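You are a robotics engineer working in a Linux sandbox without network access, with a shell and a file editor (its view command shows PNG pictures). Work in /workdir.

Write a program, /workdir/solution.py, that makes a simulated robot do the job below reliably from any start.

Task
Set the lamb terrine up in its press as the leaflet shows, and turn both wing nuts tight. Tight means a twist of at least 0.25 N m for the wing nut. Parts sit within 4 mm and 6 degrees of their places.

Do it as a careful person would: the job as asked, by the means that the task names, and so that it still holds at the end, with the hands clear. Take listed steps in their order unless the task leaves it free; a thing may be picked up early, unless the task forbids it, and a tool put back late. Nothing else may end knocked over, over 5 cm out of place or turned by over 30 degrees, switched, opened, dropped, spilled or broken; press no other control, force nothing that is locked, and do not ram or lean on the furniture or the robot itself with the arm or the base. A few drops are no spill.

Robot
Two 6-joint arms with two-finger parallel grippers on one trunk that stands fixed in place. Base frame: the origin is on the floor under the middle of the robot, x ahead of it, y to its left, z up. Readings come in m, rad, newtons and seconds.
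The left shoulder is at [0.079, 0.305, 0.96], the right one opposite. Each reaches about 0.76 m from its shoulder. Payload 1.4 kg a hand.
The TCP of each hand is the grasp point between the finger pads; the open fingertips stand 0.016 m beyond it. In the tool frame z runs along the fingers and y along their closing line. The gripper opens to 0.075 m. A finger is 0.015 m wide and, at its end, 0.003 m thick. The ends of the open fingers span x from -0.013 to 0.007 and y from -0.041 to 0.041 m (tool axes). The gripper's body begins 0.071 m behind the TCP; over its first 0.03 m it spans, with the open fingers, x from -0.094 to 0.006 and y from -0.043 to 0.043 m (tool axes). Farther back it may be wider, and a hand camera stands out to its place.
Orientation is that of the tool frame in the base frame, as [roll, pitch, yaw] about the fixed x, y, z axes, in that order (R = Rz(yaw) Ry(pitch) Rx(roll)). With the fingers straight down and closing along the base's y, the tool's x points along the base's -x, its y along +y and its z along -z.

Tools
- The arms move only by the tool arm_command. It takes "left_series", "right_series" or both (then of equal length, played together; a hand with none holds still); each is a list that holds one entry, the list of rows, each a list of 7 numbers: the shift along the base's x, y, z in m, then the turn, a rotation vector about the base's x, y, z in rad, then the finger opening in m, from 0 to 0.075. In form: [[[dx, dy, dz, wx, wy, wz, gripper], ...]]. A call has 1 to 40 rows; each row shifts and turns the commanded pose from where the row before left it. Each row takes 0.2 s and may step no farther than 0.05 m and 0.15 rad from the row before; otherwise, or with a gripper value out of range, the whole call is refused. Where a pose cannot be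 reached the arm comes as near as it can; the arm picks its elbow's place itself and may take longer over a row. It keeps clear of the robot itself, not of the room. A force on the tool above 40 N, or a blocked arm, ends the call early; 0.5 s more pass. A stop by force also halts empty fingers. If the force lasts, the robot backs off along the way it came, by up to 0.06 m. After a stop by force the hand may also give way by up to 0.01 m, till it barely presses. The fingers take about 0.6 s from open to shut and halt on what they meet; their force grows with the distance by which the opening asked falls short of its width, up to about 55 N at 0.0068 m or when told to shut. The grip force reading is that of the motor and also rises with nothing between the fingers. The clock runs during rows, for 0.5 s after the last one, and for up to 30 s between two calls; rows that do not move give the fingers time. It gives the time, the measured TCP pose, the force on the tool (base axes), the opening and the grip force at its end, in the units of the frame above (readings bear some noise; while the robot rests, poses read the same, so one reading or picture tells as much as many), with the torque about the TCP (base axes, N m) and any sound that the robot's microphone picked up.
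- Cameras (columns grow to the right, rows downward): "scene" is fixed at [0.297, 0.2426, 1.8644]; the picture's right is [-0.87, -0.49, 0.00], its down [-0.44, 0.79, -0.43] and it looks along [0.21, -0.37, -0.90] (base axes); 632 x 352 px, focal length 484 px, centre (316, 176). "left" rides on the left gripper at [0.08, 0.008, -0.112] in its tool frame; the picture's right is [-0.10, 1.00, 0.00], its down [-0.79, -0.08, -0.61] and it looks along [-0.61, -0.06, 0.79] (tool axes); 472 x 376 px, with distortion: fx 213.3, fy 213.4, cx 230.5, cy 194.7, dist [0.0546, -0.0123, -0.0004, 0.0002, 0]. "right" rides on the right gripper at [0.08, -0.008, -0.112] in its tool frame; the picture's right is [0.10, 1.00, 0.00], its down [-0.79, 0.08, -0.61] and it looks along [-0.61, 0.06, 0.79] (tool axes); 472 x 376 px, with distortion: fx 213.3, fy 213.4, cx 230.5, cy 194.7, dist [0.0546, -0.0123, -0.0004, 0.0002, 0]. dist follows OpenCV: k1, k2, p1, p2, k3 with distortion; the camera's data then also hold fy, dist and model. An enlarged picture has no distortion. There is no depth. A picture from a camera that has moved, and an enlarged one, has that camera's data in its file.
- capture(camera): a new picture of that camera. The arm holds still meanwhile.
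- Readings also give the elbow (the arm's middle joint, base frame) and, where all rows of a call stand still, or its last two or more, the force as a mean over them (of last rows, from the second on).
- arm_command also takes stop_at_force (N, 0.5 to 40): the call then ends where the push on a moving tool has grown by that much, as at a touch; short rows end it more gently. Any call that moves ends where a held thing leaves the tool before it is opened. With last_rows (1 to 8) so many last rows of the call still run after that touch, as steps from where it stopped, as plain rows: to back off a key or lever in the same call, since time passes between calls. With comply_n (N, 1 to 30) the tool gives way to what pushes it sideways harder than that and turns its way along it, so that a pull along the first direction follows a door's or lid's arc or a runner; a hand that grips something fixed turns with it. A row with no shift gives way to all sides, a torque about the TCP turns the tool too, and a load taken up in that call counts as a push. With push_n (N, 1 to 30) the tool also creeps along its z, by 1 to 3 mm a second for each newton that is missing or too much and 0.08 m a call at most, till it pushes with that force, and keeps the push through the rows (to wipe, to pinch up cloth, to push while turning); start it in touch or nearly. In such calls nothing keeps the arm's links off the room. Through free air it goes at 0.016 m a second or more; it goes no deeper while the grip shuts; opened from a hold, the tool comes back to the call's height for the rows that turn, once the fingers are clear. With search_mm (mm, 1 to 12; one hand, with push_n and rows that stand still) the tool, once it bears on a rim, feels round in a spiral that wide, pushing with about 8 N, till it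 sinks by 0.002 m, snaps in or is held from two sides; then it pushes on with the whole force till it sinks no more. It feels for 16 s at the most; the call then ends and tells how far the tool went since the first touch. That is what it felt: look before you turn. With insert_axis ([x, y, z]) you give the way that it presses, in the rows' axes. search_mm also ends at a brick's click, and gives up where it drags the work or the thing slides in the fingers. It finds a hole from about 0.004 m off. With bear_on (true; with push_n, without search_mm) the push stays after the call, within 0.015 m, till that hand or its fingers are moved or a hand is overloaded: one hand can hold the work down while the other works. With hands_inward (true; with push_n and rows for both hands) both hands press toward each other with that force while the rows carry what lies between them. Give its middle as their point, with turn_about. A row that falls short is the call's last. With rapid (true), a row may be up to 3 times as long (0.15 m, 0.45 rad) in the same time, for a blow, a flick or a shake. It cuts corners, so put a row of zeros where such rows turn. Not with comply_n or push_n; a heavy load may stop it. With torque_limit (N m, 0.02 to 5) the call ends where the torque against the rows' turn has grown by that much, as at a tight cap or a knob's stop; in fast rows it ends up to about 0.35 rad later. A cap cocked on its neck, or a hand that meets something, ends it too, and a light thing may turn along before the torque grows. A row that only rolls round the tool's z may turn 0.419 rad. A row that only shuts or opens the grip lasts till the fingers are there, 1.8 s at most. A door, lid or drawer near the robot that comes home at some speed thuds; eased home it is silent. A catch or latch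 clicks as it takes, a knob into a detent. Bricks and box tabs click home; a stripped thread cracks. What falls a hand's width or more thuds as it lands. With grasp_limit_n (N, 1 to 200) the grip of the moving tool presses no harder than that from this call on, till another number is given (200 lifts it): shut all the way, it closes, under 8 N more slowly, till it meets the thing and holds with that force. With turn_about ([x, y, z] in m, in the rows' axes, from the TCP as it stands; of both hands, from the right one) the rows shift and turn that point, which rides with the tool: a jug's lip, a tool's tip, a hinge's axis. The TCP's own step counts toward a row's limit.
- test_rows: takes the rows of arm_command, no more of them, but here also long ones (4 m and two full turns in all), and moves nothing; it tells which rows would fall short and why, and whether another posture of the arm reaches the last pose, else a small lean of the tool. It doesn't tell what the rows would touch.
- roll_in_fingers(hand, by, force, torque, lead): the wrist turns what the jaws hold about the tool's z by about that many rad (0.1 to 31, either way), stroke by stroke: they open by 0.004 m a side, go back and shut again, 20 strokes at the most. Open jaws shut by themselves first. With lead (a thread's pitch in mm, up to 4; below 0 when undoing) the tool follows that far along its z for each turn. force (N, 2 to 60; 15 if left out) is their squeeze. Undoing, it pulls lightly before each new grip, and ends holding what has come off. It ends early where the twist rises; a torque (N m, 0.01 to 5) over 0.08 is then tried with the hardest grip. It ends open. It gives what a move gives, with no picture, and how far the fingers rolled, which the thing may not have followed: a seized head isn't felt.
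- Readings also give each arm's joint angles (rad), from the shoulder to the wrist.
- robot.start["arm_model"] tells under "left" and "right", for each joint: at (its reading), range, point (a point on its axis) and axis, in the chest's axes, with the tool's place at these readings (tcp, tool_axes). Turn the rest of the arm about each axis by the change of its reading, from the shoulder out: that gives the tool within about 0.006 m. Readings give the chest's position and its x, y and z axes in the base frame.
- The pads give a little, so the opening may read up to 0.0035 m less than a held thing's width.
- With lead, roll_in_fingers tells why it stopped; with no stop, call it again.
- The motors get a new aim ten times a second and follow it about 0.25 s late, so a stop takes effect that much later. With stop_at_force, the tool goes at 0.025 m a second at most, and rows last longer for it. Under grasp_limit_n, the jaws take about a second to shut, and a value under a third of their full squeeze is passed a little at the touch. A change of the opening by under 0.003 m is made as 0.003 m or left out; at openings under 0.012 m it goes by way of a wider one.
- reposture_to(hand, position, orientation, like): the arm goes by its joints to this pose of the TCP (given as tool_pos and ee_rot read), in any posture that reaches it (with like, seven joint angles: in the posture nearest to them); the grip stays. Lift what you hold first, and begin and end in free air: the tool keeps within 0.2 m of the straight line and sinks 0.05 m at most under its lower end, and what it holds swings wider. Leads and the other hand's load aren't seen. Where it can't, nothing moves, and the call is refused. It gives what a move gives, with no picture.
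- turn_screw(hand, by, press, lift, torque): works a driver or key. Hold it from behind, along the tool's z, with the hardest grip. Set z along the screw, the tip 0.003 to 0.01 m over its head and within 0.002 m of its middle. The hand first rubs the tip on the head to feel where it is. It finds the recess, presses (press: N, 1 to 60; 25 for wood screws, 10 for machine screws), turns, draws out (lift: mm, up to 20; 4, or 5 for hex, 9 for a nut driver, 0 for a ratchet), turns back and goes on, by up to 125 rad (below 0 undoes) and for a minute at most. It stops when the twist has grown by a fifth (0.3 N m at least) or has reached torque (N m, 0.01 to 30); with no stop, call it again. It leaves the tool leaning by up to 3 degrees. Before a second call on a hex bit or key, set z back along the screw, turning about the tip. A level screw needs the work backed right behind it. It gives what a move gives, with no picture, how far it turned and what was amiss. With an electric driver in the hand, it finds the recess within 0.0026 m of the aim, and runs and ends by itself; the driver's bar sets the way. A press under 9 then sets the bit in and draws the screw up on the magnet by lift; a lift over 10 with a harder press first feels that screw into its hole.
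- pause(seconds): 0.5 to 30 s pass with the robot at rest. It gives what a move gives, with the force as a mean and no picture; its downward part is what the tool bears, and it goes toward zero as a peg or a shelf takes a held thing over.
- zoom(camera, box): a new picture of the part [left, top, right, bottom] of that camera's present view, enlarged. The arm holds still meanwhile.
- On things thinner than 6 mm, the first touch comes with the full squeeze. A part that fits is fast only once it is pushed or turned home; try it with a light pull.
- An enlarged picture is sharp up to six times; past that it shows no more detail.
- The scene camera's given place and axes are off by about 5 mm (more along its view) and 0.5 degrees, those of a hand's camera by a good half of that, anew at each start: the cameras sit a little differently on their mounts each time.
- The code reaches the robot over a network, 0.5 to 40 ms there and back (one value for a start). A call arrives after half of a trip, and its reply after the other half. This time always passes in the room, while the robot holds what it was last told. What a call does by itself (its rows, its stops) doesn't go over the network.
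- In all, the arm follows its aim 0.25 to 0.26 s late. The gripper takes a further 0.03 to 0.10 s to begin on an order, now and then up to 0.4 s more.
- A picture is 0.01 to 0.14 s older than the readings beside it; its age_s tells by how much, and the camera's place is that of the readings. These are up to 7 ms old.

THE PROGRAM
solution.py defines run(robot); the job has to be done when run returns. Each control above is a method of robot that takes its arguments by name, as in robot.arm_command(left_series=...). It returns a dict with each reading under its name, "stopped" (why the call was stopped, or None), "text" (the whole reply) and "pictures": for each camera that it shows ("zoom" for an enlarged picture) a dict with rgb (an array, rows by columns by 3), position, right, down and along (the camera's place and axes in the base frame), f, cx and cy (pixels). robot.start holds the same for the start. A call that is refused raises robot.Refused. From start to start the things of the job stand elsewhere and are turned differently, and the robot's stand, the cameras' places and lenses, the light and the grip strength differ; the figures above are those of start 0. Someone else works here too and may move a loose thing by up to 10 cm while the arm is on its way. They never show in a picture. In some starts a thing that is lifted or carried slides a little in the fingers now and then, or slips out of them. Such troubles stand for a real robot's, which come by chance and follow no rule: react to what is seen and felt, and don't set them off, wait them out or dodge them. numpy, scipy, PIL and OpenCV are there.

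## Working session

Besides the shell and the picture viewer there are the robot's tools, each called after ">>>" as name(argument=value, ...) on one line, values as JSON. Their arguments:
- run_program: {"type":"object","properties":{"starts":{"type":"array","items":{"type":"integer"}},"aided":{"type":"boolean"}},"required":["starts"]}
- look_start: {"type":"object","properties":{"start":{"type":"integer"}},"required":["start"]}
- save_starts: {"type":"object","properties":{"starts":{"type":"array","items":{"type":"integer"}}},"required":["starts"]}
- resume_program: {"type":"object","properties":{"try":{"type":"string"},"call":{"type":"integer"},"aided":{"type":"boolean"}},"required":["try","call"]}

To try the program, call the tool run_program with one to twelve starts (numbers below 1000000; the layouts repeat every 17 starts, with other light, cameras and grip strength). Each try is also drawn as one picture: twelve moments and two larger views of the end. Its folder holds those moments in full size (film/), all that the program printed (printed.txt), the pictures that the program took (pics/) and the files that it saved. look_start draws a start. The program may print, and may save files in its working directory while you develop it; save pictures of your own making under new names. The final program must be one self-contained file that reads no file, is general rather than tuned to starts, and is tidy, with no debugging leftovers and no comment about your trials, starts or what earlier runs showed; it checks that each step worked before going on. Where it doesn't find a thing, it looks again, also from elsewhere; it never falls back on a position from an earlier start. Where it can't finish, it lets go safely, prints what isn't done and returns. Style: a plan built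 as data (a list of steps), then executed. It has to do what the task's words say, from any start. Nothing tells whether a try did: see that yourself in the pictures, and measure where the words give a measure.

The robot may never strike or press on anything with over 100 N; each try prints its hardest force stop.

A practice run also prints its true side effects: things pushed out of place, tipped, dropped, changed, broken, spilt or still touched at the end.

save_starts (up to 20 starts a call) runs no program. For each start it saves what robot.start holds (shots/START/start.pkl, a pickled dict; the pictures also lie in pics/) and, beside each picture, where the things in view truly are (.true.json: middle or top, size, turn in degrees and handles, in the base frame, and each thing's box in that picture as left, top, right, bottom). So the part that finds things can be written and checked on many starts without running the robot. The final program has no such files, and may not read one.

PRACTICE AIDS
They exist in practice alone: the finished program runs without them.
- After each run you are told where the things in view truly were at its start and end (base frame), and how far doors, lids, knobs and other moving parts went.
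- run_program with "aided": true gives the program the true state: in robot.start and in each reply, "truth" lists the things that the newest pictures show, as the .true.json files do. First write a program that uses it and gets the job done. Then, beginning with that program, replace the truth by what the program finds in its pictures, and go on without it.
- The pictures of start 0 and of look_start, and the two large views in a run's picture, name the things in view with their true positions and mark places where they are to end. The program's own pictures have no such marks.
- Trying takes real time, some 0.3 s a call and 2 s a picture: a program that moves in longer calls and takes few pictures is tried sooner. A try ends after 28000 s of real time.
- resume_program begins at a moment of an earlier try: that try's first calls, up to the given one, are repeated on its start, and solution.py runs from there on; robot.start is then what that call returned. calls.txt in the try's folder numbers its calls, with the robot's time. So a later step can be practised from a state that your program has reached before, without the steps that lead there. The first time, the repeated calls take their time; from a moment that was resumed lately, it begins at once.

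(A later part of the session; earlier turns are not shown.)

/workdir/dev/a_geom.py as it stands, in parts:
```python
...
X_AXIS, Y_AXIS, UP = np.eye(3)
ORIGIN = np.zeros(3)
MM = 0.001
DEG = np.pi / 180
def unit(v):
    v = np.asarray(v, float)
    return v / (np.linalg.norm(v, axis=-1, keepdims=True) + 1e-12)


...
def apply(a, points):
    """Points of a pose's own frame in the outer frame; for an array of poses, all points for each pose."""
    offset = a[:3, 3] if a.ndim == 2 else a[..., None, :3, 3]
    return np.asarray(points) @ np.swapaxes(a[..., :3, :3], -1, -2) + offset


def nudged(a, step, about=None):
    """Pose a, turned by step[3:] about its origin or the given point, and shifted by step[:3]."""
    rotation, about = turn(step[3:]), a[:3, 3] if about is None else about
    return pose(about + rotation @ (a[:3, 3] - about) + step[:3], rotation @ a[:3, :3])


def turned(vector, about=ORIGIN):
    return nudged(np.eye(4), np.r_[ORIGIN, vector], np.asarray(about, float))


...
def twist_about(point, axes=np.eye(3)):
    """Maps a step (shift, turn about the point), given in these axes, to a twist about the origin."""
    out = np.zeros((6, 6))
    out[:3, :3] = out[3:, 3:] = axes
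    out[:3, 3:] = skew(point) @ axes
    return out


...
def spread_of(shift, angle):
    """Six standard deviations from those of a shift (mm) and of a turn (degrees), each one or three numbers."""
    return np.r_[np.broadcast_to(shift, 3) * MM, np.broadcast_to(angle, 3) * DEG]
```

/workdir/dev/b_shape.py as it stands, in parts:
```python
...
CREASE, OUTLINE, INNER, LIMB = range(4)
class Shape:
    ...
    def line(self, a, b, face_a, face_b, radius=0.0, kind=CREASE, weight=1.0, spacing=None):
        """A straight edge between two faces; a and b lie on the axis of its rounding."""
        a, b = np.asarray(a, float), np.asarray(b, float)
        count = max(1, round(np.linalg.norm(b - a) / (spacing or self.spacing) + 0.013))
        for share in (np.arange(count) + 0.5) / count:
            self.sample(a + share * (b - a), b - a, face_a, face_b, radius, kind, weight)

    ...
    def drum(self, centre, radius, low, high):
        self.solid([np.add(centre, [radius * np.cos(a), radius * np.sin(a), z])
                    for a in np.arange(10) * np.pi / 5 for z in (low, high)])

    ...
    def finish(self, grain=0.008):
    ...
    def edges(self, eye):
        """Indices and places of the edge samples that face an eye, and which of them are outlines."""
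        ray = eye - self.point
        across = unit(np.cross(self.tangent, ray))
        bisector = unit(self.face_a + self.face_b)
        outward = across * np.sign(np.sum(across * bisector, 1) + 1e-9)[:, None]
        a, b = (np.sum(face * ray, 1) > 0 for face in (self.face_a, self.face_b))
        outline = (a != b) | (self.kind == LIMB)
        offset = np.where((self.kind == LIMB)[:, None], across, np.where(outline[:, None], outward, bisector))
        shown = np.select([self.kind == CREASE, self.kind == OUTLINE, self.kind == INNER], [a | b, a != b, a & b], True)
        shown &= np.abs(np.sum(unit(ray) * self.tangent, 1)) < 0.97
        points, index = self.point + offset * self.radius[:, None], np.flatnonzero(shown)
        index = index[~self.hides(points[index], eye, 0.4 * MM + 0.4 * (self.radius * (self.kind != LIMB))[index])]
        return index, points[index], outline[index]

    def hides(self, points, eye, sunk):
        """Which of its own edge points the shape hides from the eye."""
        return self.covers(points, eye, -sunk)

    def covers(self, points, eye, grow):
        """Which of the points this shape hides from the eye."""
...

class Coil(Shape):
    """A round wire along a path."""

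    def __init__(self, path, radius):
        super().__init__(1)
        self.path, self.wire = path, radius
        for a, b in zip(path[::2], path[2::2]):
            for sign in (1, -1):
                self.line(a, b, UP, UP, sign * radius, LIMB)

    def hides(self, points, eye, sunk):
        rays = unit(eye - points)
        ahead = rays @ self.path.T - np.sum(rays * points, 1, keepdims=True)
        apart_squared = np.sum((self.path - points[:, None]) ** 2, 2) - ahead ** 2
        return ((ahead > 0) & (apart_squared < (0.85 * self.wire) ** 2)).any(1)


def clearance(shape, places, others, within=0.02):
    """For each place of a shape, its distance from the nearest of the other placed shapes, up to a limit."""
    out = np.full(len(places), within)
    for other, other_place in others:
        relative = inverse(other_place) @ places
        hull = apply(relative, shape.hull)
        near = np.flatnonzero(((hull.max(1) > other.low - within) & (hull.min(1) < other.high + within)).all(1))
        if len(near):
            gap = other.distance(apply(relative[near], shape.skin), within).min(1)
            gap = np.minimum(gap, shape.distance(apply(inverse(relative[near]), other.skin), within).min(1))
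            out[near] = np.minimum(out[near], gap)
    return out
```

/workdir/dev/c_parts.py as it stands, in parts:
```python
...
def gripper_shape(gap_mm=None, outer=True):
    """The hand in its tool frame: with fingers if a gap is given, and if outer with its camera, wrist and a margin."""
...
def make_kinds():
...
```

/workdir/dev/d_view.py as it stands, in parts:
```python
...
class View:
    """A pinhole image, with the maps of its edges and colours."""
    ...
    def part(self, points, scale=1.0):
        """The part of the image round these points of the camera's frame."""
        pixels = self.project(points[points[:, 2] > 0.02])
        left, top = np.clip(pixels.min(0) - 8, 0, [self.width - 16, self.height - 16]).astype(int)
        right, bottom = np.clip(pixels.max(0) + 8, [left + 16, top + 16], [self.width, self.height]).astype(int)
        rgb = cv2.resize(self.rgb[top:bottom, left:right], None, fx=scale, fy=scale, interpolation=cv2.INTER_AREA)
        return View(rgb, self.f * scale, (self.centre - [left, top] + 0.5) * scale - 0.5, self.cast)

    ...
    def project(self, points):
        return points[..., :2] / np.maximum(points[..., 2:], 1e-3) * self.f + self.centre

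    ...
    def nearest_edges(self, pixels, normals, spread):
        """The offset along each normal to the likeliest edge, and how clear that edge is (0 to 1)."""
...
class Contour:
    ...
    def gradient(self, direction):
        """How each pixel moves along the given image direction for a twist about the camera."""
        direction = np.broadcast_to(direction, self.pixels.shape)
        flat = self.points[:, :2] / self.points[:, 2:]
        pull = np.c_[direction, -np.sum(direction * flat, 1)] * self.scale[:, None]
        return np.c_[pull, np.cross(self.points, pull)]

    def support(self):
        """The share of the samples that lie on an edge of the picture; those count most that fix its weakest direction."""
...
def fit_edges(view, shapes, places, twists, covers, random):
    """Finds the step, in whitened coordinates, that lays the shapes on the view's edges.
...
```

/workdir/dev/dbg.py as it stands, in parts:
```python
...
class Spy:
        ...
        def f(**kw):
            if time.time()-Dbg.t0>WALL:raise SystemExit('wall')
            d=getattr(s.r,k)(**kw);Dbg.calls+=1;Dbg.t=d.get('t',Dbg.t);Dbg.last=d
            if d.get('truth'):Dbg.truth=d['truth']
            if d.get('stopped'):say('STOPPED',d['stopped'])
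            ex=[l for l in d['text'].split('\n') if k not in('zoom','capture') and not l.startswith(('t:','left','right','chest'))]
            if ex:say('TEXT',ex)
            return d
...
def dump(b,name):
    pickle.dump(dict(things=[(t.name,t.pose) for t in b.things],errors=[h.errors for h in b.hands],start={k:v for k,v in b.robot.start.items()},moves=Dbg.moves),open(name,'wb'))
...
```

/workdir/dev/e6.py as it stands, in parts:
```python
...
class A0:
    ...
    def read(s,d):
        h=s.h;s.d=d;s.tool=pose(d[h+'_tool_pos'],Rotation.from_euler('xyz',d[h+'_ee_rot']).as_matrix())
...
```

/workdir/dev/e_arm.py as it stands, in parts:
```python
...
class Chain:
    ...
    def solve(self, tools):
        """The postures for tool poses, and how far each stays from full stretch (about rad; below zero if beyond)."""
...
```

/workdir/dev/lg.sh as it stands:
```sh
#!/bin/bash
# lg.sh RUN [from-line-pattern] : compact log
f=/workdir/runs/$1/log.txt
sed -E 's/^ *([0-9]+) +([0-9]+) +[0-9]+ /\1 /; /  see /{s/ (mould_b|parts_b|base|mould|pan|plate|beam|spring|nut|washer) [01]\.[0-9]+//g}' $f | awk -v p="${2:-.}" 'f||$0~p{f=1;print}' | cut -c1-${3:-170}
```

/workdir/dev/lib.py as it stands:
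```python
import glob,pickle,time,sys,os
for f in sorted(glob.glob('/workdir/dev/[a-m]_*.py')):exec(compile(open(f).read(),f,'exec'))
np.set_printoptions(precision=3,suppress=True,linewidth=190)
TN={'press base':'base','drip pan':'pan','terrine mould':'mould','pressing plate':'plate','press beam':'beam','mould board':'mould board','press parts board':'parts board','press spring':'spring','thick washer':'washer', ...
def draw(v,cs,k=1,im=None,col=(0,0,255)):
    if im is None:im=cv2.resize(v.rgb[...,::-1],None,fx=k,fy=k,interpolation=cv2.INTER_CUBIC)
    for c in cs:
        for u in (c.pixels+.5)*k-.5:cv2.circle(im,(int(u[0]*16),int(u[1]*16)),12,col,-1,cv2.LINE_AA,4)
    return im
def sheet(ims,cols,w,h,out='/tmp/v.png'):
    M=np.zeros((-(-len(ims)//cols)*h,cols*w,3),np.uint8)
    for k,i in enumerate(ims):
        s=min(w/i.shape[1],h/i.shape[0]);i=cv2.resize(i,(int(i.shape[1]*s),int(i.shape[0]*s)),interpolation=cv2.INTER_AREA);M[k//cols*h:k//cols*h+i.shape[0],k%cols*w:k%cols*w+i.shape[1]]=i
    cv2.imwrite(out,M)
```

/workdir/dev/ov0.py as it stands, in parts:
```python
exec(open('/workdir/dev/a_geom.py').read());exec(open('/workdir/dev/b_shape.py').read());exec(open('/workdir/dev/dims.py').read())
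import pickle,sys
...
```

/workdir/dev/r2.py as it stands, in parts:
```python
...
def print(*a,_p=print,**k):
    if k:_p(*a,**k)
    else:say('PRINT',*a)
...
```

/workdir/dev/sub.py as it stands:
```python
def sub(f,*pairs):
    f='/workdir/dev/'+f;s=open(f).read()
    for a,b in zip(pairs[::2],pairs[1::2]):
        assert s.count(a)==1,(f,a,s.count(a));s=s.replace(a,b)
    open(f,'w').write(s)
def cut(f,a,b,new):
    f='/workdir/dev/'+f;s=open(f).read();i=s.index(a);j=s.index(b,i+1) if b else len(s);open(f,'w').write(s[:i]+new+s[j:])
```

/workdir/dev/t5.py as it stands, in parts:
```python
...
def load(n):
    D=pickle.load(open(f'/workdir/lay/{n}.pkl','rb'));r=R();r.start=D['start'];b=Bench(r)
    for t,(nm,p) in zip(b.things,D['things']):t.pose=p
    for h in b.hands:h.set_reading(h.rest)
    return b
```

```bash
cd /workdir/dev; export OMP_NUM_THREADS=1 OPENBLAS_NUM_THREADS=1; cat > m16.py <<'E'
exec(open('/workdir/dev/lib.py').read())
K=make_kinds();L=pickle.load(open('/tmp/springs.pkl','rb'))
def coil(R=7.25,r=1.9,N=6,p0=2.6,e=1,z0=2,hand=1):
    t=np.linspace(0,N,int(N*16)*2+1);z=np.interp(t,[0,e,N-e,N],[z0,z0+p0*e,30-z0-p0*e,30-z0]);a=2*np.pi*(t-N/2)*hand
    s=Coil(np.c_[R*np.cos(a),R*np.sin(a),z]*MM,r*MM);s.drum(ORIGIN,.009,0,.03);return s.finish(.004)
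rs=np.random.default_rng(1);S=[L[i] for i in rs.permutation(len(L))[:24]];D=[]
for l in S:
    d=pickle.load(open(l[0],'rb'));v=View(cv2.imdecode(d['png'],1),d['f'],d['centre'],d['cast']);p=d['things'][l[1]][1]
    cov=[(gripper_shape(round(d['gap']/MM),False),d['tool'],MM)]+[(K[t[0]].shape,t[1],-.3*MM) for t in d['things'] if t[0] in('base','beam')]
    D.append([v.part(apply(p,K['spring'].shape.hull*1.5-[0,0,.0075])),p,cov])
def fit(sh,v,p,cov,sp):
    c=apply(p,sh.middle);tw=twist_about(c,p[:3,:3])*sp;pl=lambda z:[p@nudged(np.eye(4),z*sp,sh.middle)]
    st,_,(ct,)=fit_edges(v,[sh],pl,[tw],cov,rs);return ct.support(),pl(st)[0],ct
def spins_(sh,v,p,cov):
    return max((fit(sh,v,p@turned(UP*a),cov,spread_of(1.2,(5,5,15))) for a in np.arange(8)*np.pi/4),key=lambda x:x[0])
if __name__=='__main__':
  for kw in (dict(hand=1),dict(hand=-1),dict(N=5.5),dict(N=6.5),dict(N=7)):
    sh=coil(**kw);t=time.time();F=[spins_(sh,*d) for d in D];print(kw,np.mean([f[0] for f in F]).round(3),np.round([f[0] for f in F],2),time.time()-t)
    if kw==dict(hand=1):sheet([draw(d[0],[f[2]],3,im=cv2.resize((255*(d[0].rgb[...,::-1]/255.)**.6).astype(np.uint8),None,fx=3,fy=3,interpolation=cv2.INTER_CUBIC),col=(0,255,255)) for d,f in list(zip(D,F))[:8]],4,400,480)
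E
python m16.py
```

```text
{'hand': 1} 0.698 [0.71 0.6  0.68 0.62 0.79 0.75 0.73 0.3  0.66 0.8  0.73 0.72 0.72 0.73 0.76 0.78 0.76 0.69 0.71 0.68 0.63 0.69 0.77 0.75] 6.10875391960144
{'hand': -1} 0.673 [0.71 0.59 0.61 0.56 0.76 0.69 0.73 0.28 0.62 0.78 0.72 0.76 0.71 0.73 0.76 0.75 0.69 0.69 0.71 0.69 0.58 0.54 0.77 0.72] 4.954702377319336
{'N': 5.5} 0.7 [0.71 0.61 0.68 0.59 0.75 0.74 0.77 0.28 0.64 0.8  0.77 0.74 0.72 0.75 0.76 0.79 0.79 0.75 0.68 0.66 0.63 0.65 0.78 0.77] 4.506513357162476
{'N': 6.5} 0.667 [0.66 0.63 0.65 0.62 0.76 0.71 0.63 0.28 0.62 0.65 0.72 0.73 0.69 0.73 0.75 0.74 0.8  0.65 0.68 0.61 0.61 0.63 0.75 0.68] 4.87683367729187
{'N': 7} 0.672 [0.66 0.64 0.67 0.66 0.75 0.68 0.68 0.27 0.65 0.68 0.67 0.73 0.69 0.73 0.72 0.73 0.74 0.66 0.7  0.65 0.65 0.6  0.79 0.72] 4.962008714675903
```

View /tmp/v.png

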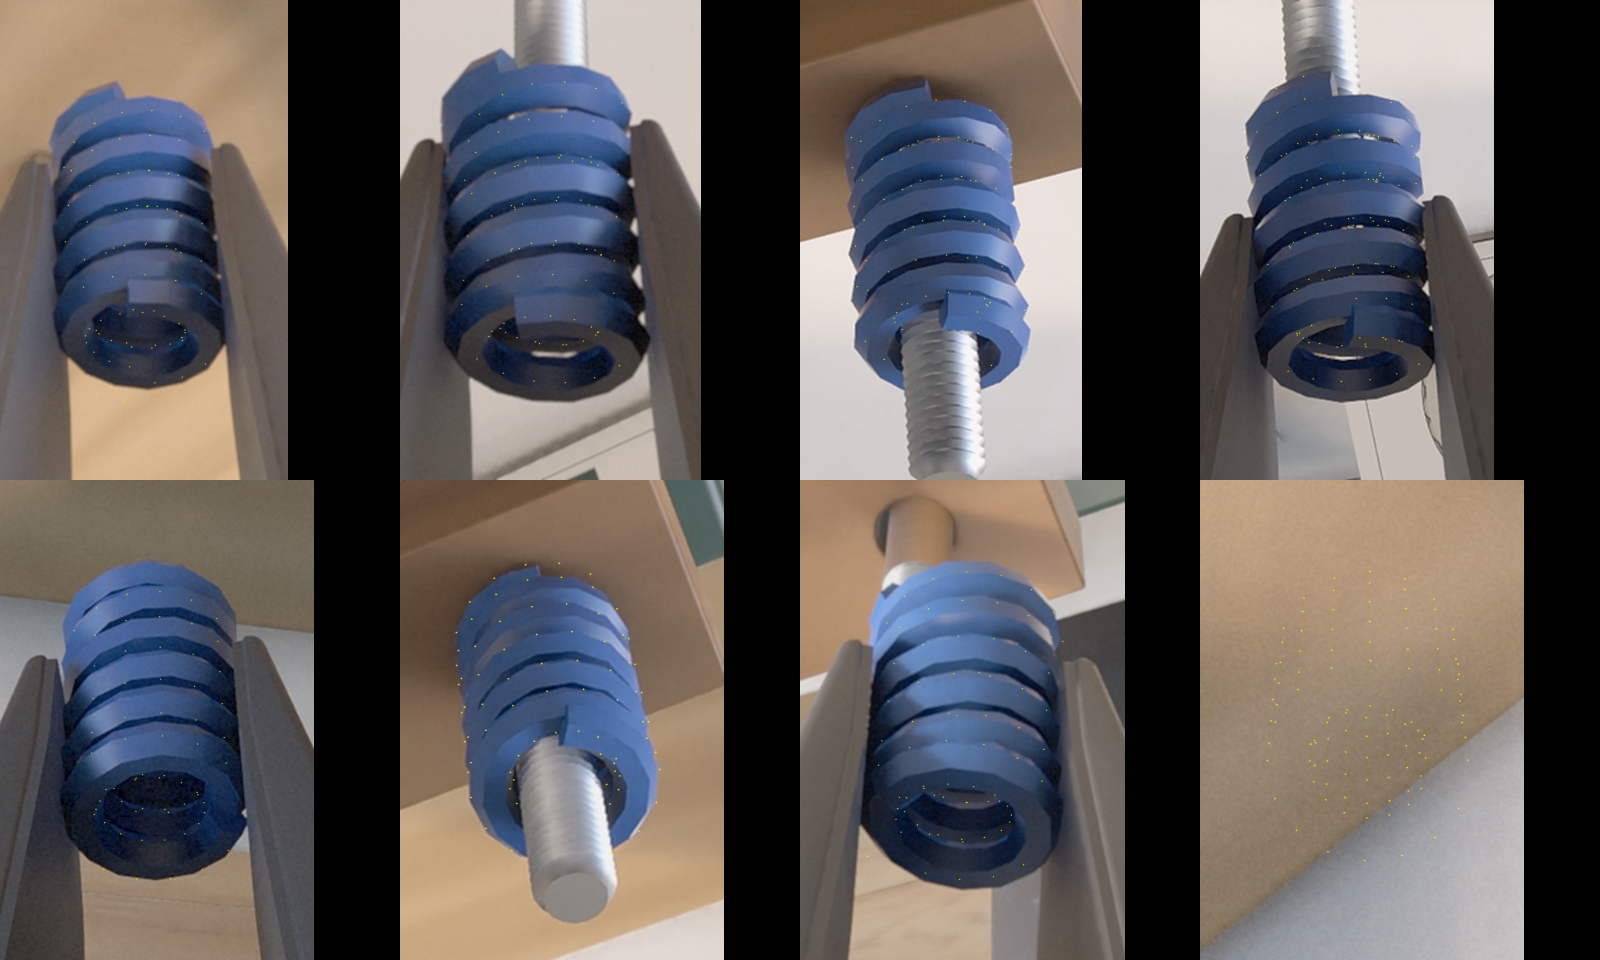

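```bash
cd /workdir/dev; export OMP_NUM_THREADS=1 OPENBLAS_NUM_THREADS=1; cat > m17.py <<'E'
__name__='x';exec(open('m16.py').read())
del D[7]
def spins_(sh,v,p,cov):
    return max((fit(sh,v,p@turned(UP*a),cov,spread_of(1.2,(5,5,10))) for a in np.arange(12)*np.pi/6),key=lambda x:x[0])
for kw in (dict(p0=4.33,r=1.8),dict(p0=4.33,r=1.8,hand=-1),dict(p0=3.6,r=1.8),dict(p0=4.6,r=1.8,z0=1.2),dict(p0=5,r=1.8,z0=0),dict(p0=4.33,r=1.6,R=7.1),dict(p0=3,e=.5,r=1.8,z0=1.6)):
    sh=coil(**kw);F=[spins_(sh,*d) for d in D];print(kw,np.mean([f[0] for f in F]).round(3),np.round([f[0] for f in F],2))
E
python m17.py; python - <<'E'
import pickle,cv2,numpy as np
exec(open('/workdir/dev/lib.py').read())
K=make_kinds();L=pickle.load(open('/tmp/springs.pkl','rb'))
S=sorted(L,key=lambda l:-l[2]*l[3]);ims=[]
for l in S[:30:10]:
    d=pickle.load(open(l[0],'rb'));v=View(cv2.imdecode(d['png'],1),d['f'],d['centre'],d['cast']);print(l[2:4])
    w=v.part(apply(d['things'][l[1]][1],K['spring'].shape.hull*1.15-[0,0,.002]));im=(255*(w.rgb[...,::-1]/255.)**.5).astype(np.uint8);ims.append(cv2.resize(im,None,fx=4,fy=4,interpolation=cv2.INTER_CUBIC))
sheet(ims,3,480,680)
E
```

```text
{'p0': 4.33, 'r': 1.8} 0.683 [0.68 0.62 0.64 0.61 0.75 0.72 0.7  0.63 0.76 0.69 0.72 0.67 0.71 0.75 0.73 0.72 0.62 0.68 0.61 0.62 0.6  0.75 0.71]
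{'p0': 4.33, 'r': 1.8, 'hand': -1} 0.67 [0.66 0.65 0.57 0.61 0.74 0.66 0.68 0.6  0.7  0.67 0.75 0.7  0.73 0.74 0.69 0.66 0.68 0.65 0.66 0.63 0.56 0.75 0.65]
{'p0': 3.6, 'r': 1.8} 0.706 [0.69 0.64 0.62 0.62 0.75 0.73 0.75 0.61 0.68 0.74 0.73 0.76 0.75 0.76 0.79 0.77 0.72 0.71 0.68 0.62 0.63 0.75 0.73]
{'p0': 4.6, 'r': 1.8, 'z0': 1.2} 0.703 [0.7  0.64 0.65 0.6  0.78 0.73 0.77 0.64 0.75 0.74 0.72 0.67 0.74 0.75 0.77 0.72 0.64 0.73 0.66 0.6  0.62 0.75 0.79]
{'p0': 5, 'r': 1.8, 'z0': 0} 0.716 [0.69 0.64 0.63 0.61 0.78 0.72 0.77 0.62 0.81 0.76 0.76 0.66 0.8  0.76 0.76 0.71 0.74 0.74 0.7  0.6  0.67 0.79 0.75]
{'p0': 4.33, 'r': 1.6, 'R': 7.1} 0.649 [0.66 0.63 0.61 0.56 0.74 0.68 0.64 0.57 0.66 0.63 0.69 0.68 0.7  0.71 0.67 0.64 0.62 0.62 0.63 0.58 0.55 0.75 0.71]
{'p0': 3, 'e': 0.5, 'r': 1.8, 'z0': 1.6} 0.715 [0.68 0.62 0.63 0.61 0.8  0.73 0.82 0.64 0.76 0.75 0.77 0.67 0.76 0.77 0.78 0.75 0.69 0.73 0.7  0.58 0.64 0.78 0.77]
(np.float64(73.83392515718515), np.float64(7.782753833520316))
(np.float64(70.18563700122883), np.float64(6.786571631192611))
(np.float64(70.63099512503618), np.float64(6.411412812695014))
```

View /tmp/v.png

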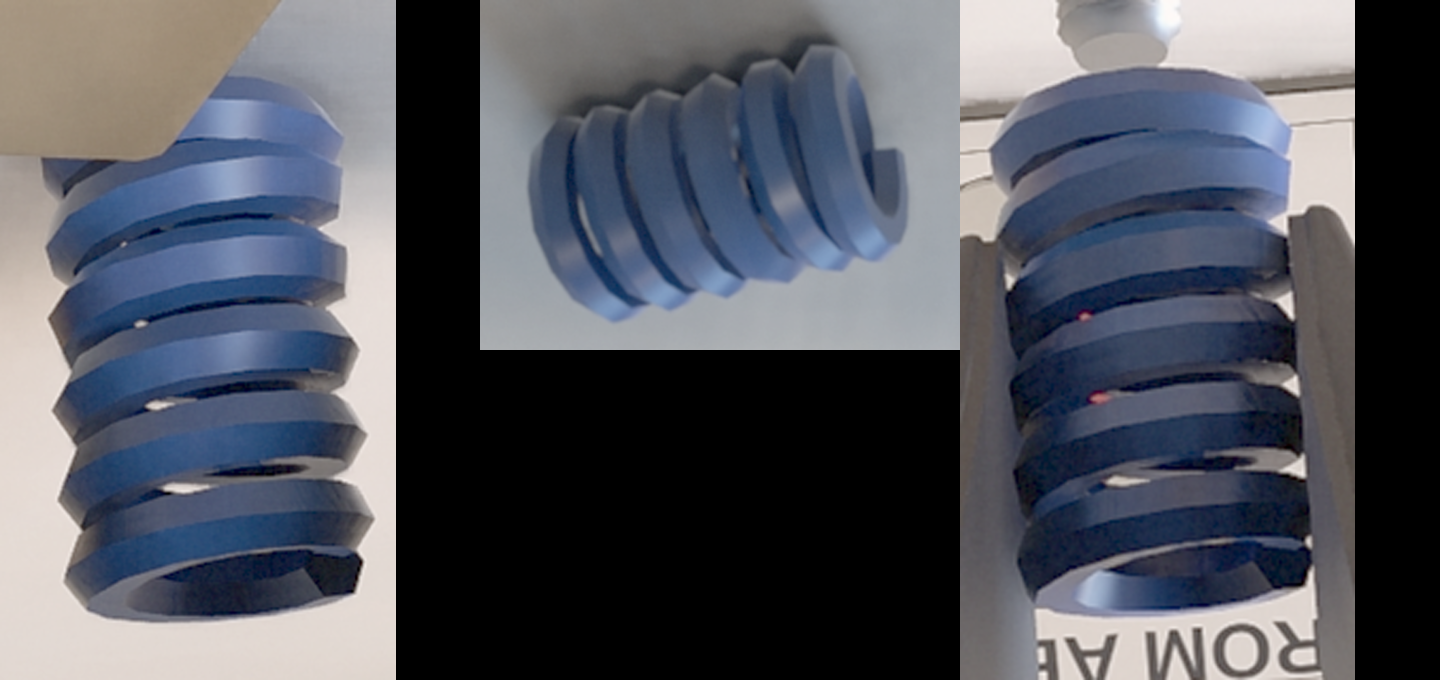

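```bash
cd /workdir/dev; export OMP_NUM_THREADS=1 OPENBLAS_NUM_THREADS=1; python - <<'E'
from sub import *
cut('b_shape.py','class Coil(Shape):','    def hides(self, points, eye, sunk):\n        rays','''class Coil(Shape):
    """A five-sided wire along a path; the given direction points to one of its ridges where it begins."""

    def __init__(self, path, radius, ridge):
        super().__init__(1)
        self.path = np.linspace(path[:-1], path[1:], 4, False).reshape(-1, 3)
        self.wire, angles, sections = radius, np.arange(5)[:, None] * 2 * np.pi / 5, []
        for point, tangent in zip(path, unit(np.gradient(path, axis=0))):
            ridge = unit(ridge - tangent * (ridge @ tangent))
            sections.append(point + radius * (np.cos(angles) * ridge + np.sin(angles) * np.cross(tangent, ridge)))
        for a, b in zip(sections, sections[1:]):
            outward = unit(a + b - (a + b).mean(0))
            for k in range(5):
                self.line(a[k], b[k], outward[k] + outward[k - 1], outward[k] + outward[k - 4], kind=OUTLINE)

''')
sub('b_shape.py','(0.85 * self.wire)','(0.8 * self.wire)')
E
cat > m17.py <<'E'
__name__='x';exec(open('m16.py').read())
def coil(R=7.25,r=2,pitch=5,zc=2,ph=0,hand=1,N=6):
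    t=np.linspace(0,N,N*12+1);z=np.clip(15+pitch*(t-N/2),zc,30-zc);a=2*np.pi*t*hand
    s=Coil(np.c_[R*np.cos(a),R*np.sin(a),z]*MM,r*MM,np.array([np.cos(ph*DEG),0,np.sin(ph*DEG)]));s.drum(ORIGIN,.009,0,.03);return s.finish(.004)
S=sorted(L,key=lambda l:-l[2]*l[3])[:30:10]+[S[i] for i in(0,3,5)];D=[]
for l in S:
    d=pickle.load(open(l[0],'rb'));v=View(cv2.imdecode(d['png'],1),d['f'],d['centre'],d['cast']);p=d['things'][l[1]][1]
    cov=[(gripper_shape(round(d['gap']/MM),False),d['tool'],MM)]+[(K[t[0]].shape,t[1],-.3*MM) for t in d['things'] if t[0] in('base','beam')]
    D.append([v.part(apply(p,K['spring'].shape.hull*1.5-[0,0,.0075])),p,cov])
def spins_(sh,v,p,cov):
    return max((fit(sh,v,p@fl@turned(UP*a),cov,spread_of(1.2,(5,5,10))) for fl in(np.eye(4),turned(X_AXIS*np.pi,UP*.015)) for a in np.arange(12)*np.pi/6),key=lambda x:x[0])
def draw2(d,f):
    im=cv2.resize((255*(d[0].rgb[...,::-1]/255.)**.5).astype(np.uint8),None,fx=3,fy=3,interpolation=cv2.INTER_CUBIC)
    for u,n in zip((f[2].pixels+.5)*3-.5,f[2].normals):
        t=n[::-1]*[7,-7];cv2.line(im,tuple(np.int32((u-t)*16)),tuple(np.int32((u+t)*16)),(0,255,255),1,cv2.LINE_AA,4)
    return im
if len(sys.argv)>1:
  best=0
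  for kw in [dict(ph=p,hand=h) for h in(1,-1) for p in range(0,72,18)]:
    sh=coil(**kw);F=[spins_(sh,*d) for d in D];m=np.mean([f[0] for f in F]);print(kw,m.round(3),np.round([f[0] for f in F],2))
    if m>best:best=m;sheet([draw2(d,f) for d,f in zip(D,F)],3,480,560)
E
python m17.py 1
```

```text
{'ph': 0, 'hand': 1} 0.717 [0.73 0.7  0.69 0.75 0.67 0.77]
{'ph': 18, 'hand': 1} 0.707 [0.71 0.71 0.64 0.74 0.68 0.76]
{'ph': 36, 'hand': 1} 0.703 [0.69 0.7  0.64 0.76 0.68 0.75]
{'ph': 54, 'hand': 1} 0.711 [0.7  0.71 0.67 0.75 0.67 0.76]
{'ph': 0, 'hand': -1} 0.641 [0.55 0.58 0.67 0.76 0.58 0.69]
{'ph': 18, 'hand': -1} 0.647 [0.55 0.63 0.67 0.7  0.61 0.72]
{'ph': 36, 'hand': -1} 0.651 [0.56 0.63 0.7  0.71 0.58 0.73]
{'ph': 54, 'hand': -1} 0.654 [0.56 0.63 0.7  0.78 0.58 0.69]
```

View /tmp/v.png

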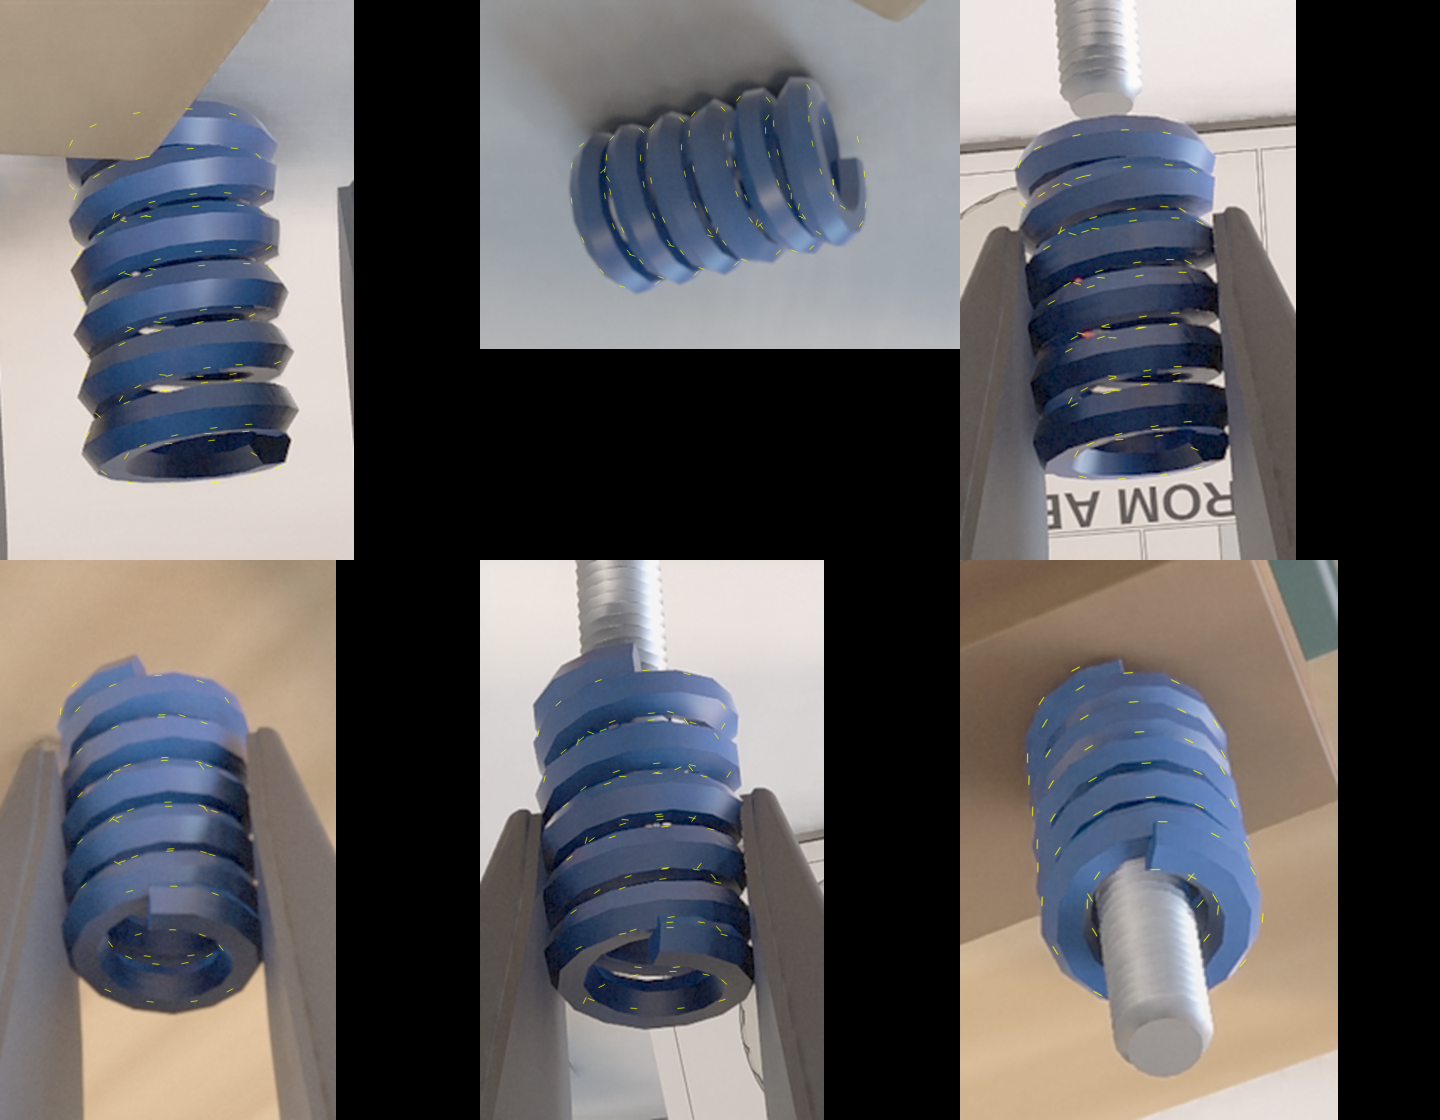

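```bash
cd /workdir/dev; export OMP_NUM_THREADS=1 OPENBLAS_NUM_THREADS=1; cat > m18.py <<'E'
import sys;sys.argv=sys.argv[:1];exec(open('m17.py').read())
from scipy.optimize import least_squares
from scipy.ndimage import map_coordinates
def mesh(R,r,ph,*zs):
    t=np.linspace(0,6,73);z=np.interp(t,[0,.25,.5,.75,1,1.5,3],[*zs,15]);z=np.where(t>3,30-z[::-1],z);a=2*np.pi*t;path=np.c_[R*np.cos(a),R*np.sin(a),z]*MM
    ridge=np.array([np.cos(ph*DEG),0,np.sin(ph*DEG)]);an=np.arange(5)[:,None]*2*np.pi/5;T=unit(np.gradient(path,axis=0));U=[]
    for tg in T:ridge=ridge-tg*(ridge@tg);ridge=ridge/np.sqrt(ridge@ridge);U.append(ridge)
    U=np.array(U);V=np.cross(T,U);return path[:,None]+r*MM*(np.cos(an)*U[:,None]+np.sin(an)*V[:,None])
def mask(v,p,m,k=3):
    u=np.int32(((v.project(apply(p,m.reshape(-1,3)))+.5)*k-.5)*16).reshape(73,5,2);im=np.zeros((v.height*k,v.width*k),np.uint8)
    for a,b in zip(u,u[1:]):cv2.fillConvexPoly(im,cv2.convexHull(np.r_[a,b]),255,8,4)
    return cv2.GaussianBlur(cv2.resize(im,(v.width,v.height),interpolation=cv2.INTER_AREA).astype(np.float32)/255,(0,0),1.2)
E=[]
for i in(0,1,2,3,4,5):
    v,p,cov=D[i];rgb=v.rgb.astype(np.float32);b=(rgb[...,2]-rgb[...,0])/(rgb.sum(2)/3+15);th=np.percentile(b,92)*.45
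    M=cv2.GaussianBlur((b>th).astype(np.float32),(0,0),1.2);W=((M>.5)|(rgb.mean(2)>(110 if i!=1 else 70))&(b>-.3)|(i==3)&(rgb.mean(2)>125)).astype(np.float32)
    if i==0:W[:105,:100]=0
    W=cv2.erode(cv2.morphologyEx(W,cv2.MORPH_CLOSE,np.ones((5,5))),np.ones((3,3)));E.append([v,p,M,W])
x=np.array([7.25,2,0,1,1.5,2.3,3.6,5,7.5]);m=mesh(*x);sp=spread_of(1,3)*[1,1,1,1,1,3]
def pf(e,p,m,n=8):
    f=lambda s:((mask(e[0],p@nudged(np.eye(4),s*sp,UP*.015),m)-e[2])*e[3])[::2,::2].ravel();s=np.zeros(6)
    for _ in range(n):
        r=f(s);J=np.array([(f(s+d)-r)/.15 for d in np.eye(6)*.15]).T;s=s-np.linalg.solve(J.T@J+.5*np.eye(6),J.T@r)
    return (f(s)**2).sum(),p@nudged(np.eye(4),s*sp,UP*.015)
fl=turned(X_AXIS*np.pi,UP*.015)
for e in E:
    c,e[1]=min((pf(e,e[1]@turned(UP*a),m,5) for a in np.arange(8)*np.pi/4),key=lambda x:x[0]);print(c)
st=np.array([.1,.1,6]+[.15]*6)
for rnd in range(2):
  best=None
  for ph in (range(0,72,12) if rnd==0 else [x[2]]):
    x[2]=ph;m=mesh(*x);F=[min((pf(e,e[1]@f,m,3) for f in(np.eye(4),fl)),key=lambda x:x[0]) for e in E];c=sum(f[0] for f in F);print(ph,c)
    if best is None or c<best[0]:best=c,ph,F
  x[2]=best[1]
  for e,f in zip(E,best[2]):e[1]=f[1]
  for it in range(6):
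    res=lambda e,m,s=np.zeros(6):((mask(e[0],e[1]@nudged(np.eye(4),s*sp,UP*.015),m)-e[2])*e[3])[::2,::2].ravel()
    m=mesh(*x);ms=[mesh(*(x+d)) for d in np.diag(st)];n=len(x)+6*len(E);H=.3*np.eye(n);g=np.zeros(n);c=0
    for k,e in enumerate(E):
        r=res(e,m);J=np.zeros((len(r),n));J[:,:9]=np.array([res(e,a)-r for a in ms]).T;J[:,9+6*k:15+6*k]=np.array([(res(e,m,d)-r)/.15 for d in np.eye(6)*.15]).T;H+=J.T@J;g+=J.T@r;c+=r@r
    s=-np.linalg.solve(H,g);x=x+s[:9]*st
    for k,e in enumerate(E):e[1]=e[1]@nudged(np.eye(4),s[9+6*k:15+6*k]*sp,UP*.015)
  print(c,x)
m=mesh(*x);ims=[]
for e in E:
    im=cv2.resize((255*(e[0].rgb[...,::-1]/255.)**.5).astype(np.uint8),None,fx=3,fy=3,interpolation=cv2.INTER_CUBIC);a=cv2.resize(mask(e[0],e[1],m),None,fx=3,fy=3,interpolation=cv2.INTER_CUBIC)>.5
    cv2.drawContours(im,cv2.findContours(a.astype(np.uint8),cv2.RETR_LIST,1)[0],-1,(0,255,255),1);ims.append(im)
sheet(ims,3,400,460);pickle.dump((x,[e[1] for e in E]),open('/tmp/coil.pkl','wb'))
E
time python m18.py
```

```text
210.65631
184.28024
256.43546
36.22663
158.14484
328.47937
0 1071.3606
12 1071.0149
24 1075.3734
36 1089.0303
48 1093.8147
60 1108.6592
879.43567 [ 7.089  2.233 21.336  1.963  1.499  2.354  3.328  4.715  7.358]
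21.33624804680292 876.2805
859.26416 [ 7.253  2.245 26.673  1.976  1.723  2.009  2.935  4.787  7.328]
real	0m7.584s
user	0m7.433s
sys	0m0.132s
```

View /tmp/v.png

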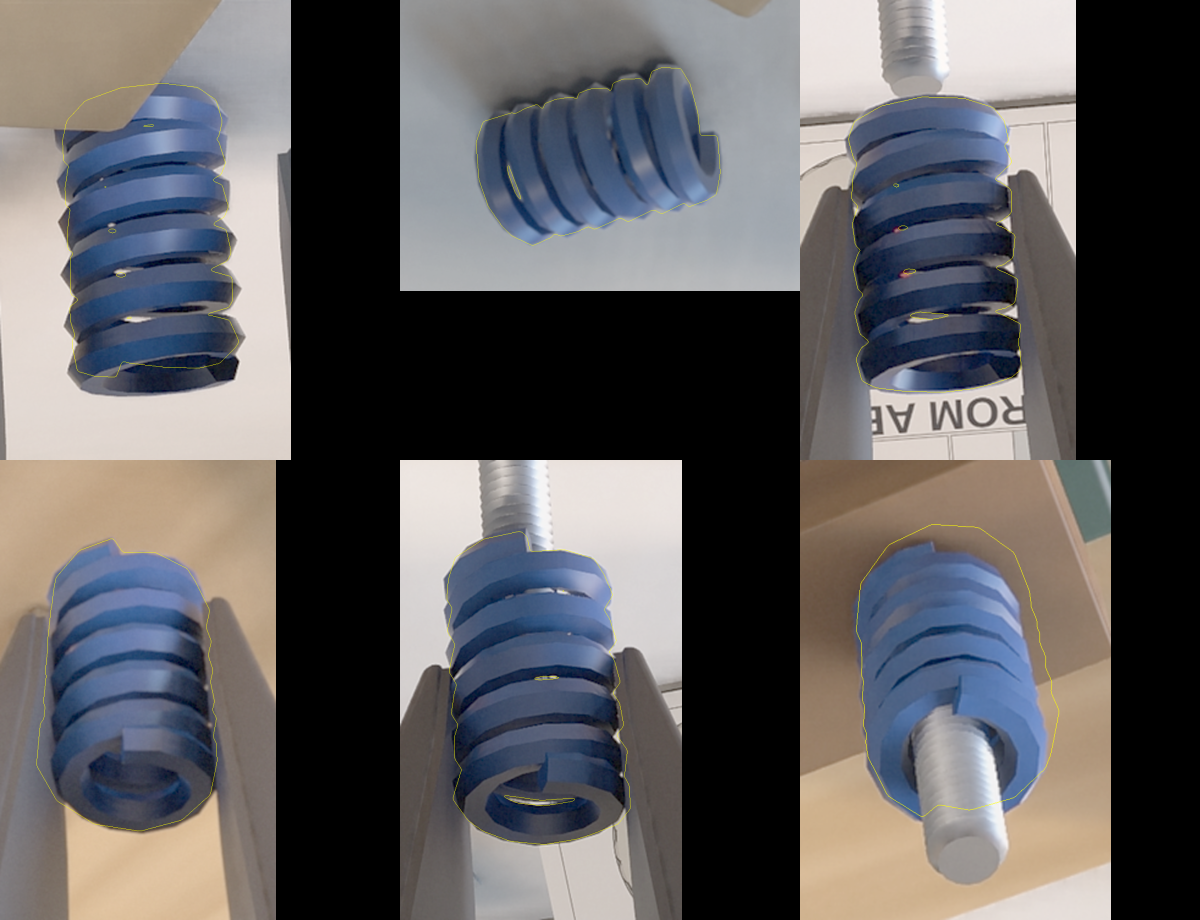

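```bash
cd /workdir/dev; export OMP_NUM_THREADS=1 OPENBLAS_NUM_THREADS=1; cat > m19.py <<'E'
import sys;sys.argv=sys.argv[:1];exec(open('m17.py').read())
def coil(R=7.25,r=2,e=.5,z0=2,z1=2,ph=0):
    t=np.linspace(0,6,73);z=np.interp(t,[0,e,6-e,6],[z0,z1,30-z1,30-z0]);a=2*np.pi*t
    s=Coil(np.c_[R*np.cos(a),R*np.sin(a),z]*MM,r*MM,np.array([np.cos(ph*DEG),0,np.sin(ph*DEG)]));s.kind_=0
    s.drum(ORIGIN,.009,0,.03);s.finish(.004);s.kind[:]=KIND;return s
def score(ct):
    o,c=ct.view.nearest_edges(ct.pixels,ct.normals,1.5);return (ct.weight*c*np.exp(-.5*(o/1.0)**2)).sum()/ct.weight.sum()
def fit2(sh,d,p,sp):
    f=fit(sh,d[0],p,d[2],sp);return score(f[2]),f[1],f[2]
x,P=pickle.load(open('/tmp/coil.pkl','rb'));fl=turned(X_AXIS*np.pi,UP*.015);KIND=CREASE
for i in(1,2,4):D[i][1]=P[i]
G=[D[i] for i in(1,2,4)];best=0
for ph in range(0,72,9):
    sh=coil(ph=ph);F=[max((fit2(sh,d,d[1]@f,spread_of(1.5,(3,3,10))) for f in(np.eye(4),fl) for _ in range(2)),key=lambda x:x[0]) for d in G];m=np.mean([f[0] for f in F]);print(ph,np.round([f[0] for f in F],2))
    if m>best:best,kw,BF=m,dict(R=7.25,r=2,e=.5,z0=2,z1=2,ph=ph),F
for d,f in zip(G,BF):d[1]=f[1]
for rnd in range(3):
    for k,s in dict(R=.12,r=.1,e=.08,z0=.25,z1=.25,ph=4).items():
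        for sg in(1,-1):
            while True:
                t=dict(kw);t[k]+=sg*s;sh=coil(**t);F=[fit2(sh,d,d[1],spread_of(1,(1,1,3))) for d in G];m=np.mean([f[0] for f in F])
                if m<=best:break
                best,kw,BF=m,t,F
                for d,f in zip(G,F):d[1]=f[1]
    print(best,kw)
sheet([draw2(d,f) for d,f in zip(G,BF)],3,480,600)
E
time python m19.py
```

```text
0 [0.38 0.39 0.42]
9 [0.31 0.38 0.39]
18 [0.31 0.44 0.38]
27 [0.34 0.4  0.39]
36 [0.34 0.39 0.4 ]
45 [0.36 0.39 0.39]
54 [0.36 0.37 0.41]
63 [0.35 0.36 0.41]
0.4028818522341408 {'R': 7.13, 'r': 2.0, 'e': 0.5, 'z0': 2, 'z1': 2, 'ph': 0}
0.41695642467229943 {'R': 7.25, 'r': 2.0, 'e': 0.5, 'z0': 2, 'z1': 2, 'ph': 0}
0.42013595575923085 {'R': 7.25, 'r': 2.0, 'e': 0.5, 'z0': 2, 'z1': 2, 'ph': 0}
real	0m10.960s
user	0m10.841s
sys	0m0.100s
```

View /tmp/v.png

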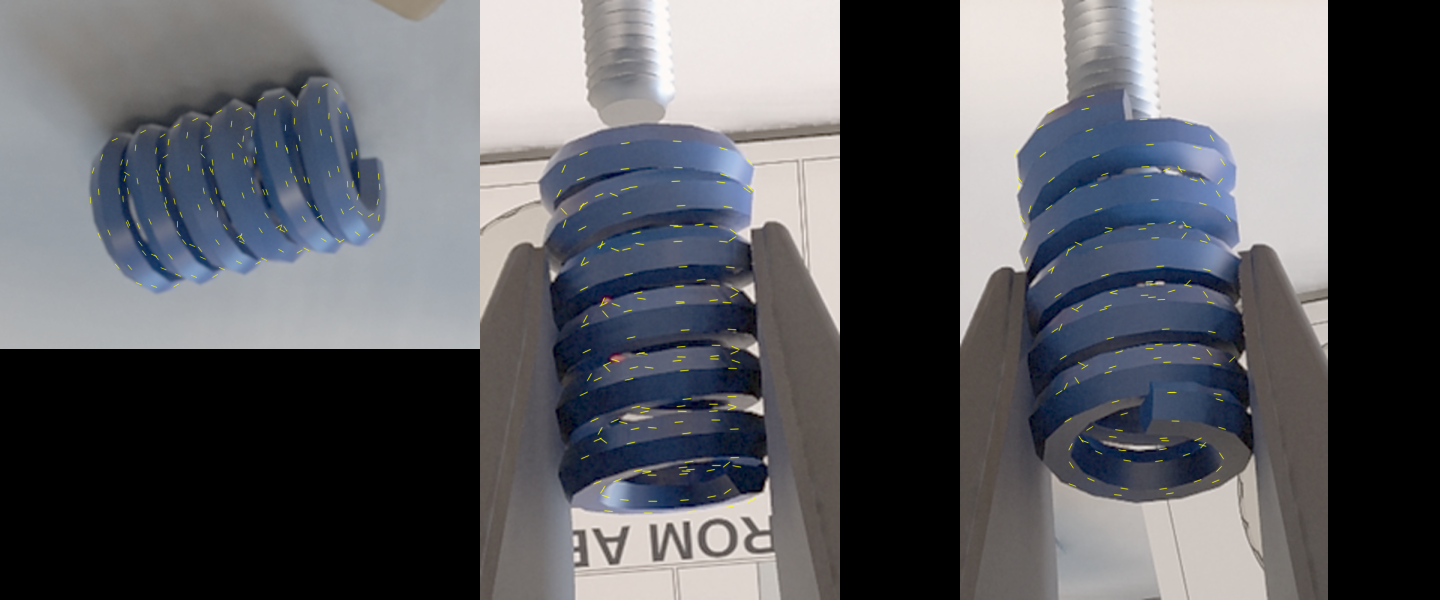

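```bash
cd /workdir/dev
python - <<'E'
from sub import *
cut('b_shape.py','class Coil(Shape):','def clearance(shape','')
sub('b_shape.py','''self.hides(points[index], eye, 0.4 * MM + 0.4 * (self.radius * (self.kind != LIMB))[index])]''','''self.covers(points[index], eye, -0.4 * (MM + self.radius * (self.kind != LIMB))[index])]''','''    def hides(self, points, eye, sunk):
        """Which of its own edge points the shape hides from the eye."""
        return self.covers(points, eye, -sunk)

''','')
E
./lg.sh 019_start7 "STATE 9" 140 | grep -v "see.*scene" | head -52 | tail -48; ./lg.sh 019_start7 | grep -B9 "can't be put down" | cut -c1-140;  ./lg.sh 019_start1 | grep -B14 "stand well" | cut -c1-140
```

```text
681 put_aside washer
683   see 196 left f1278 z0.2 *washer 0.91(1 10 2|0/1)
683 set_down washer [428 180 869 t0 y92]
685   settle 0.7 -1.2 5.0 a0.5 > 1x > -0.4 -1.2 0.5 a0.2
686   see 197 left f1278 z2.4 *washer 0.88(5 13 2|0/0)
689   settle 1.3 -1.6 3.3 a0.7 > 2x > 1.1 -1.4 2.8 a0.9
691   bear -0.1 dz [1.07]
691 let_go left
694   see 198 left f1287 z3.1 *washer 0.35(6 11 2|1/0)
697   see 199 left f1278 z1.7 *washer 0.31(3 -9 1|0/0)
698 free right
711 inspect nut
714   see 202 right f1278 z2.1 *nut 0.76(8 10 -1|92/90)
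715   misfit washer 114.6 -29.6
715   misfit washer 498.7 -147.6
715 inspect washer
719   see 203 left f1279 z3.1 *washer 0.92(5 9 1|0/0)
721   see 204 left f1279 z2.5 *washer 0.93(5 9 1|0/0)
721 take washer
721 route washer
721    -> left lean 10 w24 [429 177 882 t170 y90] to [425 288 899 t0 y92]
724   see 205 left f1278 z2.5 *washer 0.80(5 9 1|0/0)
726   see 206 left f1276 z2.9 *washer 0.86(5 9 1|0/0)
727   settle -0.0 0.5 6.3 a1.5 > 1x > -0.5 -1.0 0.6 a0.4
729   see 207 left f1277 z1.2 *washer 0.89(5 9 1|0/0)
733   settle 0.3 0.9 -1.4 a0.3 > 4x > -0.2 0.1 -0.4 a0.3
734   shut [29.0]
734 PRINT put the first washer on: the fingers missed the washer
734 STATE 10 call 734
734 STEP put the first washer on 2
734 free left
736 free right
749   misfit washer 115.4 -26.8
749   misfit washer 498.7 -146.9
749 inspect washer
752   see 210 left f1247 z2.9 *washer 0.98(5 9 3|5/0)
753 take washer
753 route washer
753    -> left lean 9 w24 [429 174 882 t171 y-95] to [425 288 899 t0 y92]
756   see 211 left f1286 z2.0 *washer 0.93(5 9 1|1/0)
758   see 212 left f1278 z1.6 *washer 0.93(5 9 1|1/0)
759   settle 1.7 0.3 5.1 a0.6 > 1x > -1.1 0.2 0.3 a0.1
761   see 213 left f1278 z1.7 *washer 0.95(5 9 2|1/0)
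765   settle -0.4 0.8 2.1 a0.4 > 4x > -0.1 0.2 -0.4 a0.3
766   shut [29.7]
766 PRINT put the first washer on: the fingers missed the washer
766 PRINT Not done: put the first washer on; put the second washer on; start the first wing nut; start the second wing nut; run the wing nut
766 free left
369    -> right lean 20 w30 [542 -117 759 t160 y90] to [545 10 740 t0 y90]
373   see 112 right f284 z4.9 *beam 0.60(9 10 -0|0/0)
375   see 113 right f533 z3.2 *beam 0.93(9 10 -0|0/0)
376   settle 1.7 -2.5 4.5 a0.3 > 1x > 1.0 -0.0 0.5 a0.3
378   see 114 right f486 z1.5 *beam 0.89(9 10 -0|0/0)
379   settle -1.0 -0.9 -0.5 a0.3 > 1x > 0.1 0.3 -0.5 a0.2
380   shut [29.4]
382   see 115 right f241 z3.0 *beam 0.69(9 9 0|2/1)
382 set_down beam [545 10 740 t0 y90]
382 PRINT lay the beam over the posts: the beam can't be put down as it is held
138   see 33 scene f1304 z2.4
138 carry_base [380 81 740 t0 y91]
141   see 34 left f265 z3.6 *base 0.68(10 4 0|0/0)
143   see 35 right f328 z2.5 *base 0.64(10 4 0|0/0)
145   see 36 left f339 z1.9 *base 0.91(10 4 0|0/0)
146   see 37 right f343 z1.3 *base 0.60(10 4 0|0/0)
150   settle -0.8 -0.8 3.1 a0.4 1.8 -0.4 1.0 a0.4 > 4x > -1.3 1.3 -3.4 a0.3 -0.4 -0.3 -0.4 a0.2
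151   shut [7.5, 7.5]
153   bear 0.0 dz [0.08 0.26]
156   see 38 left f240 z1.7 *base 0.80(10 3 1|1/0)
157   see 39 right f325 z2.7 *base 0.47(10 3 1|1/0)
160   see 40 right f307 z2.3 *base 0.60(10 6 -0|0/0)
172   see 41 scene f1304 z3.5
172   see 42 scene f1304 z2.5
172 PRINT stand the base within reach: the base doesn't stand well
```

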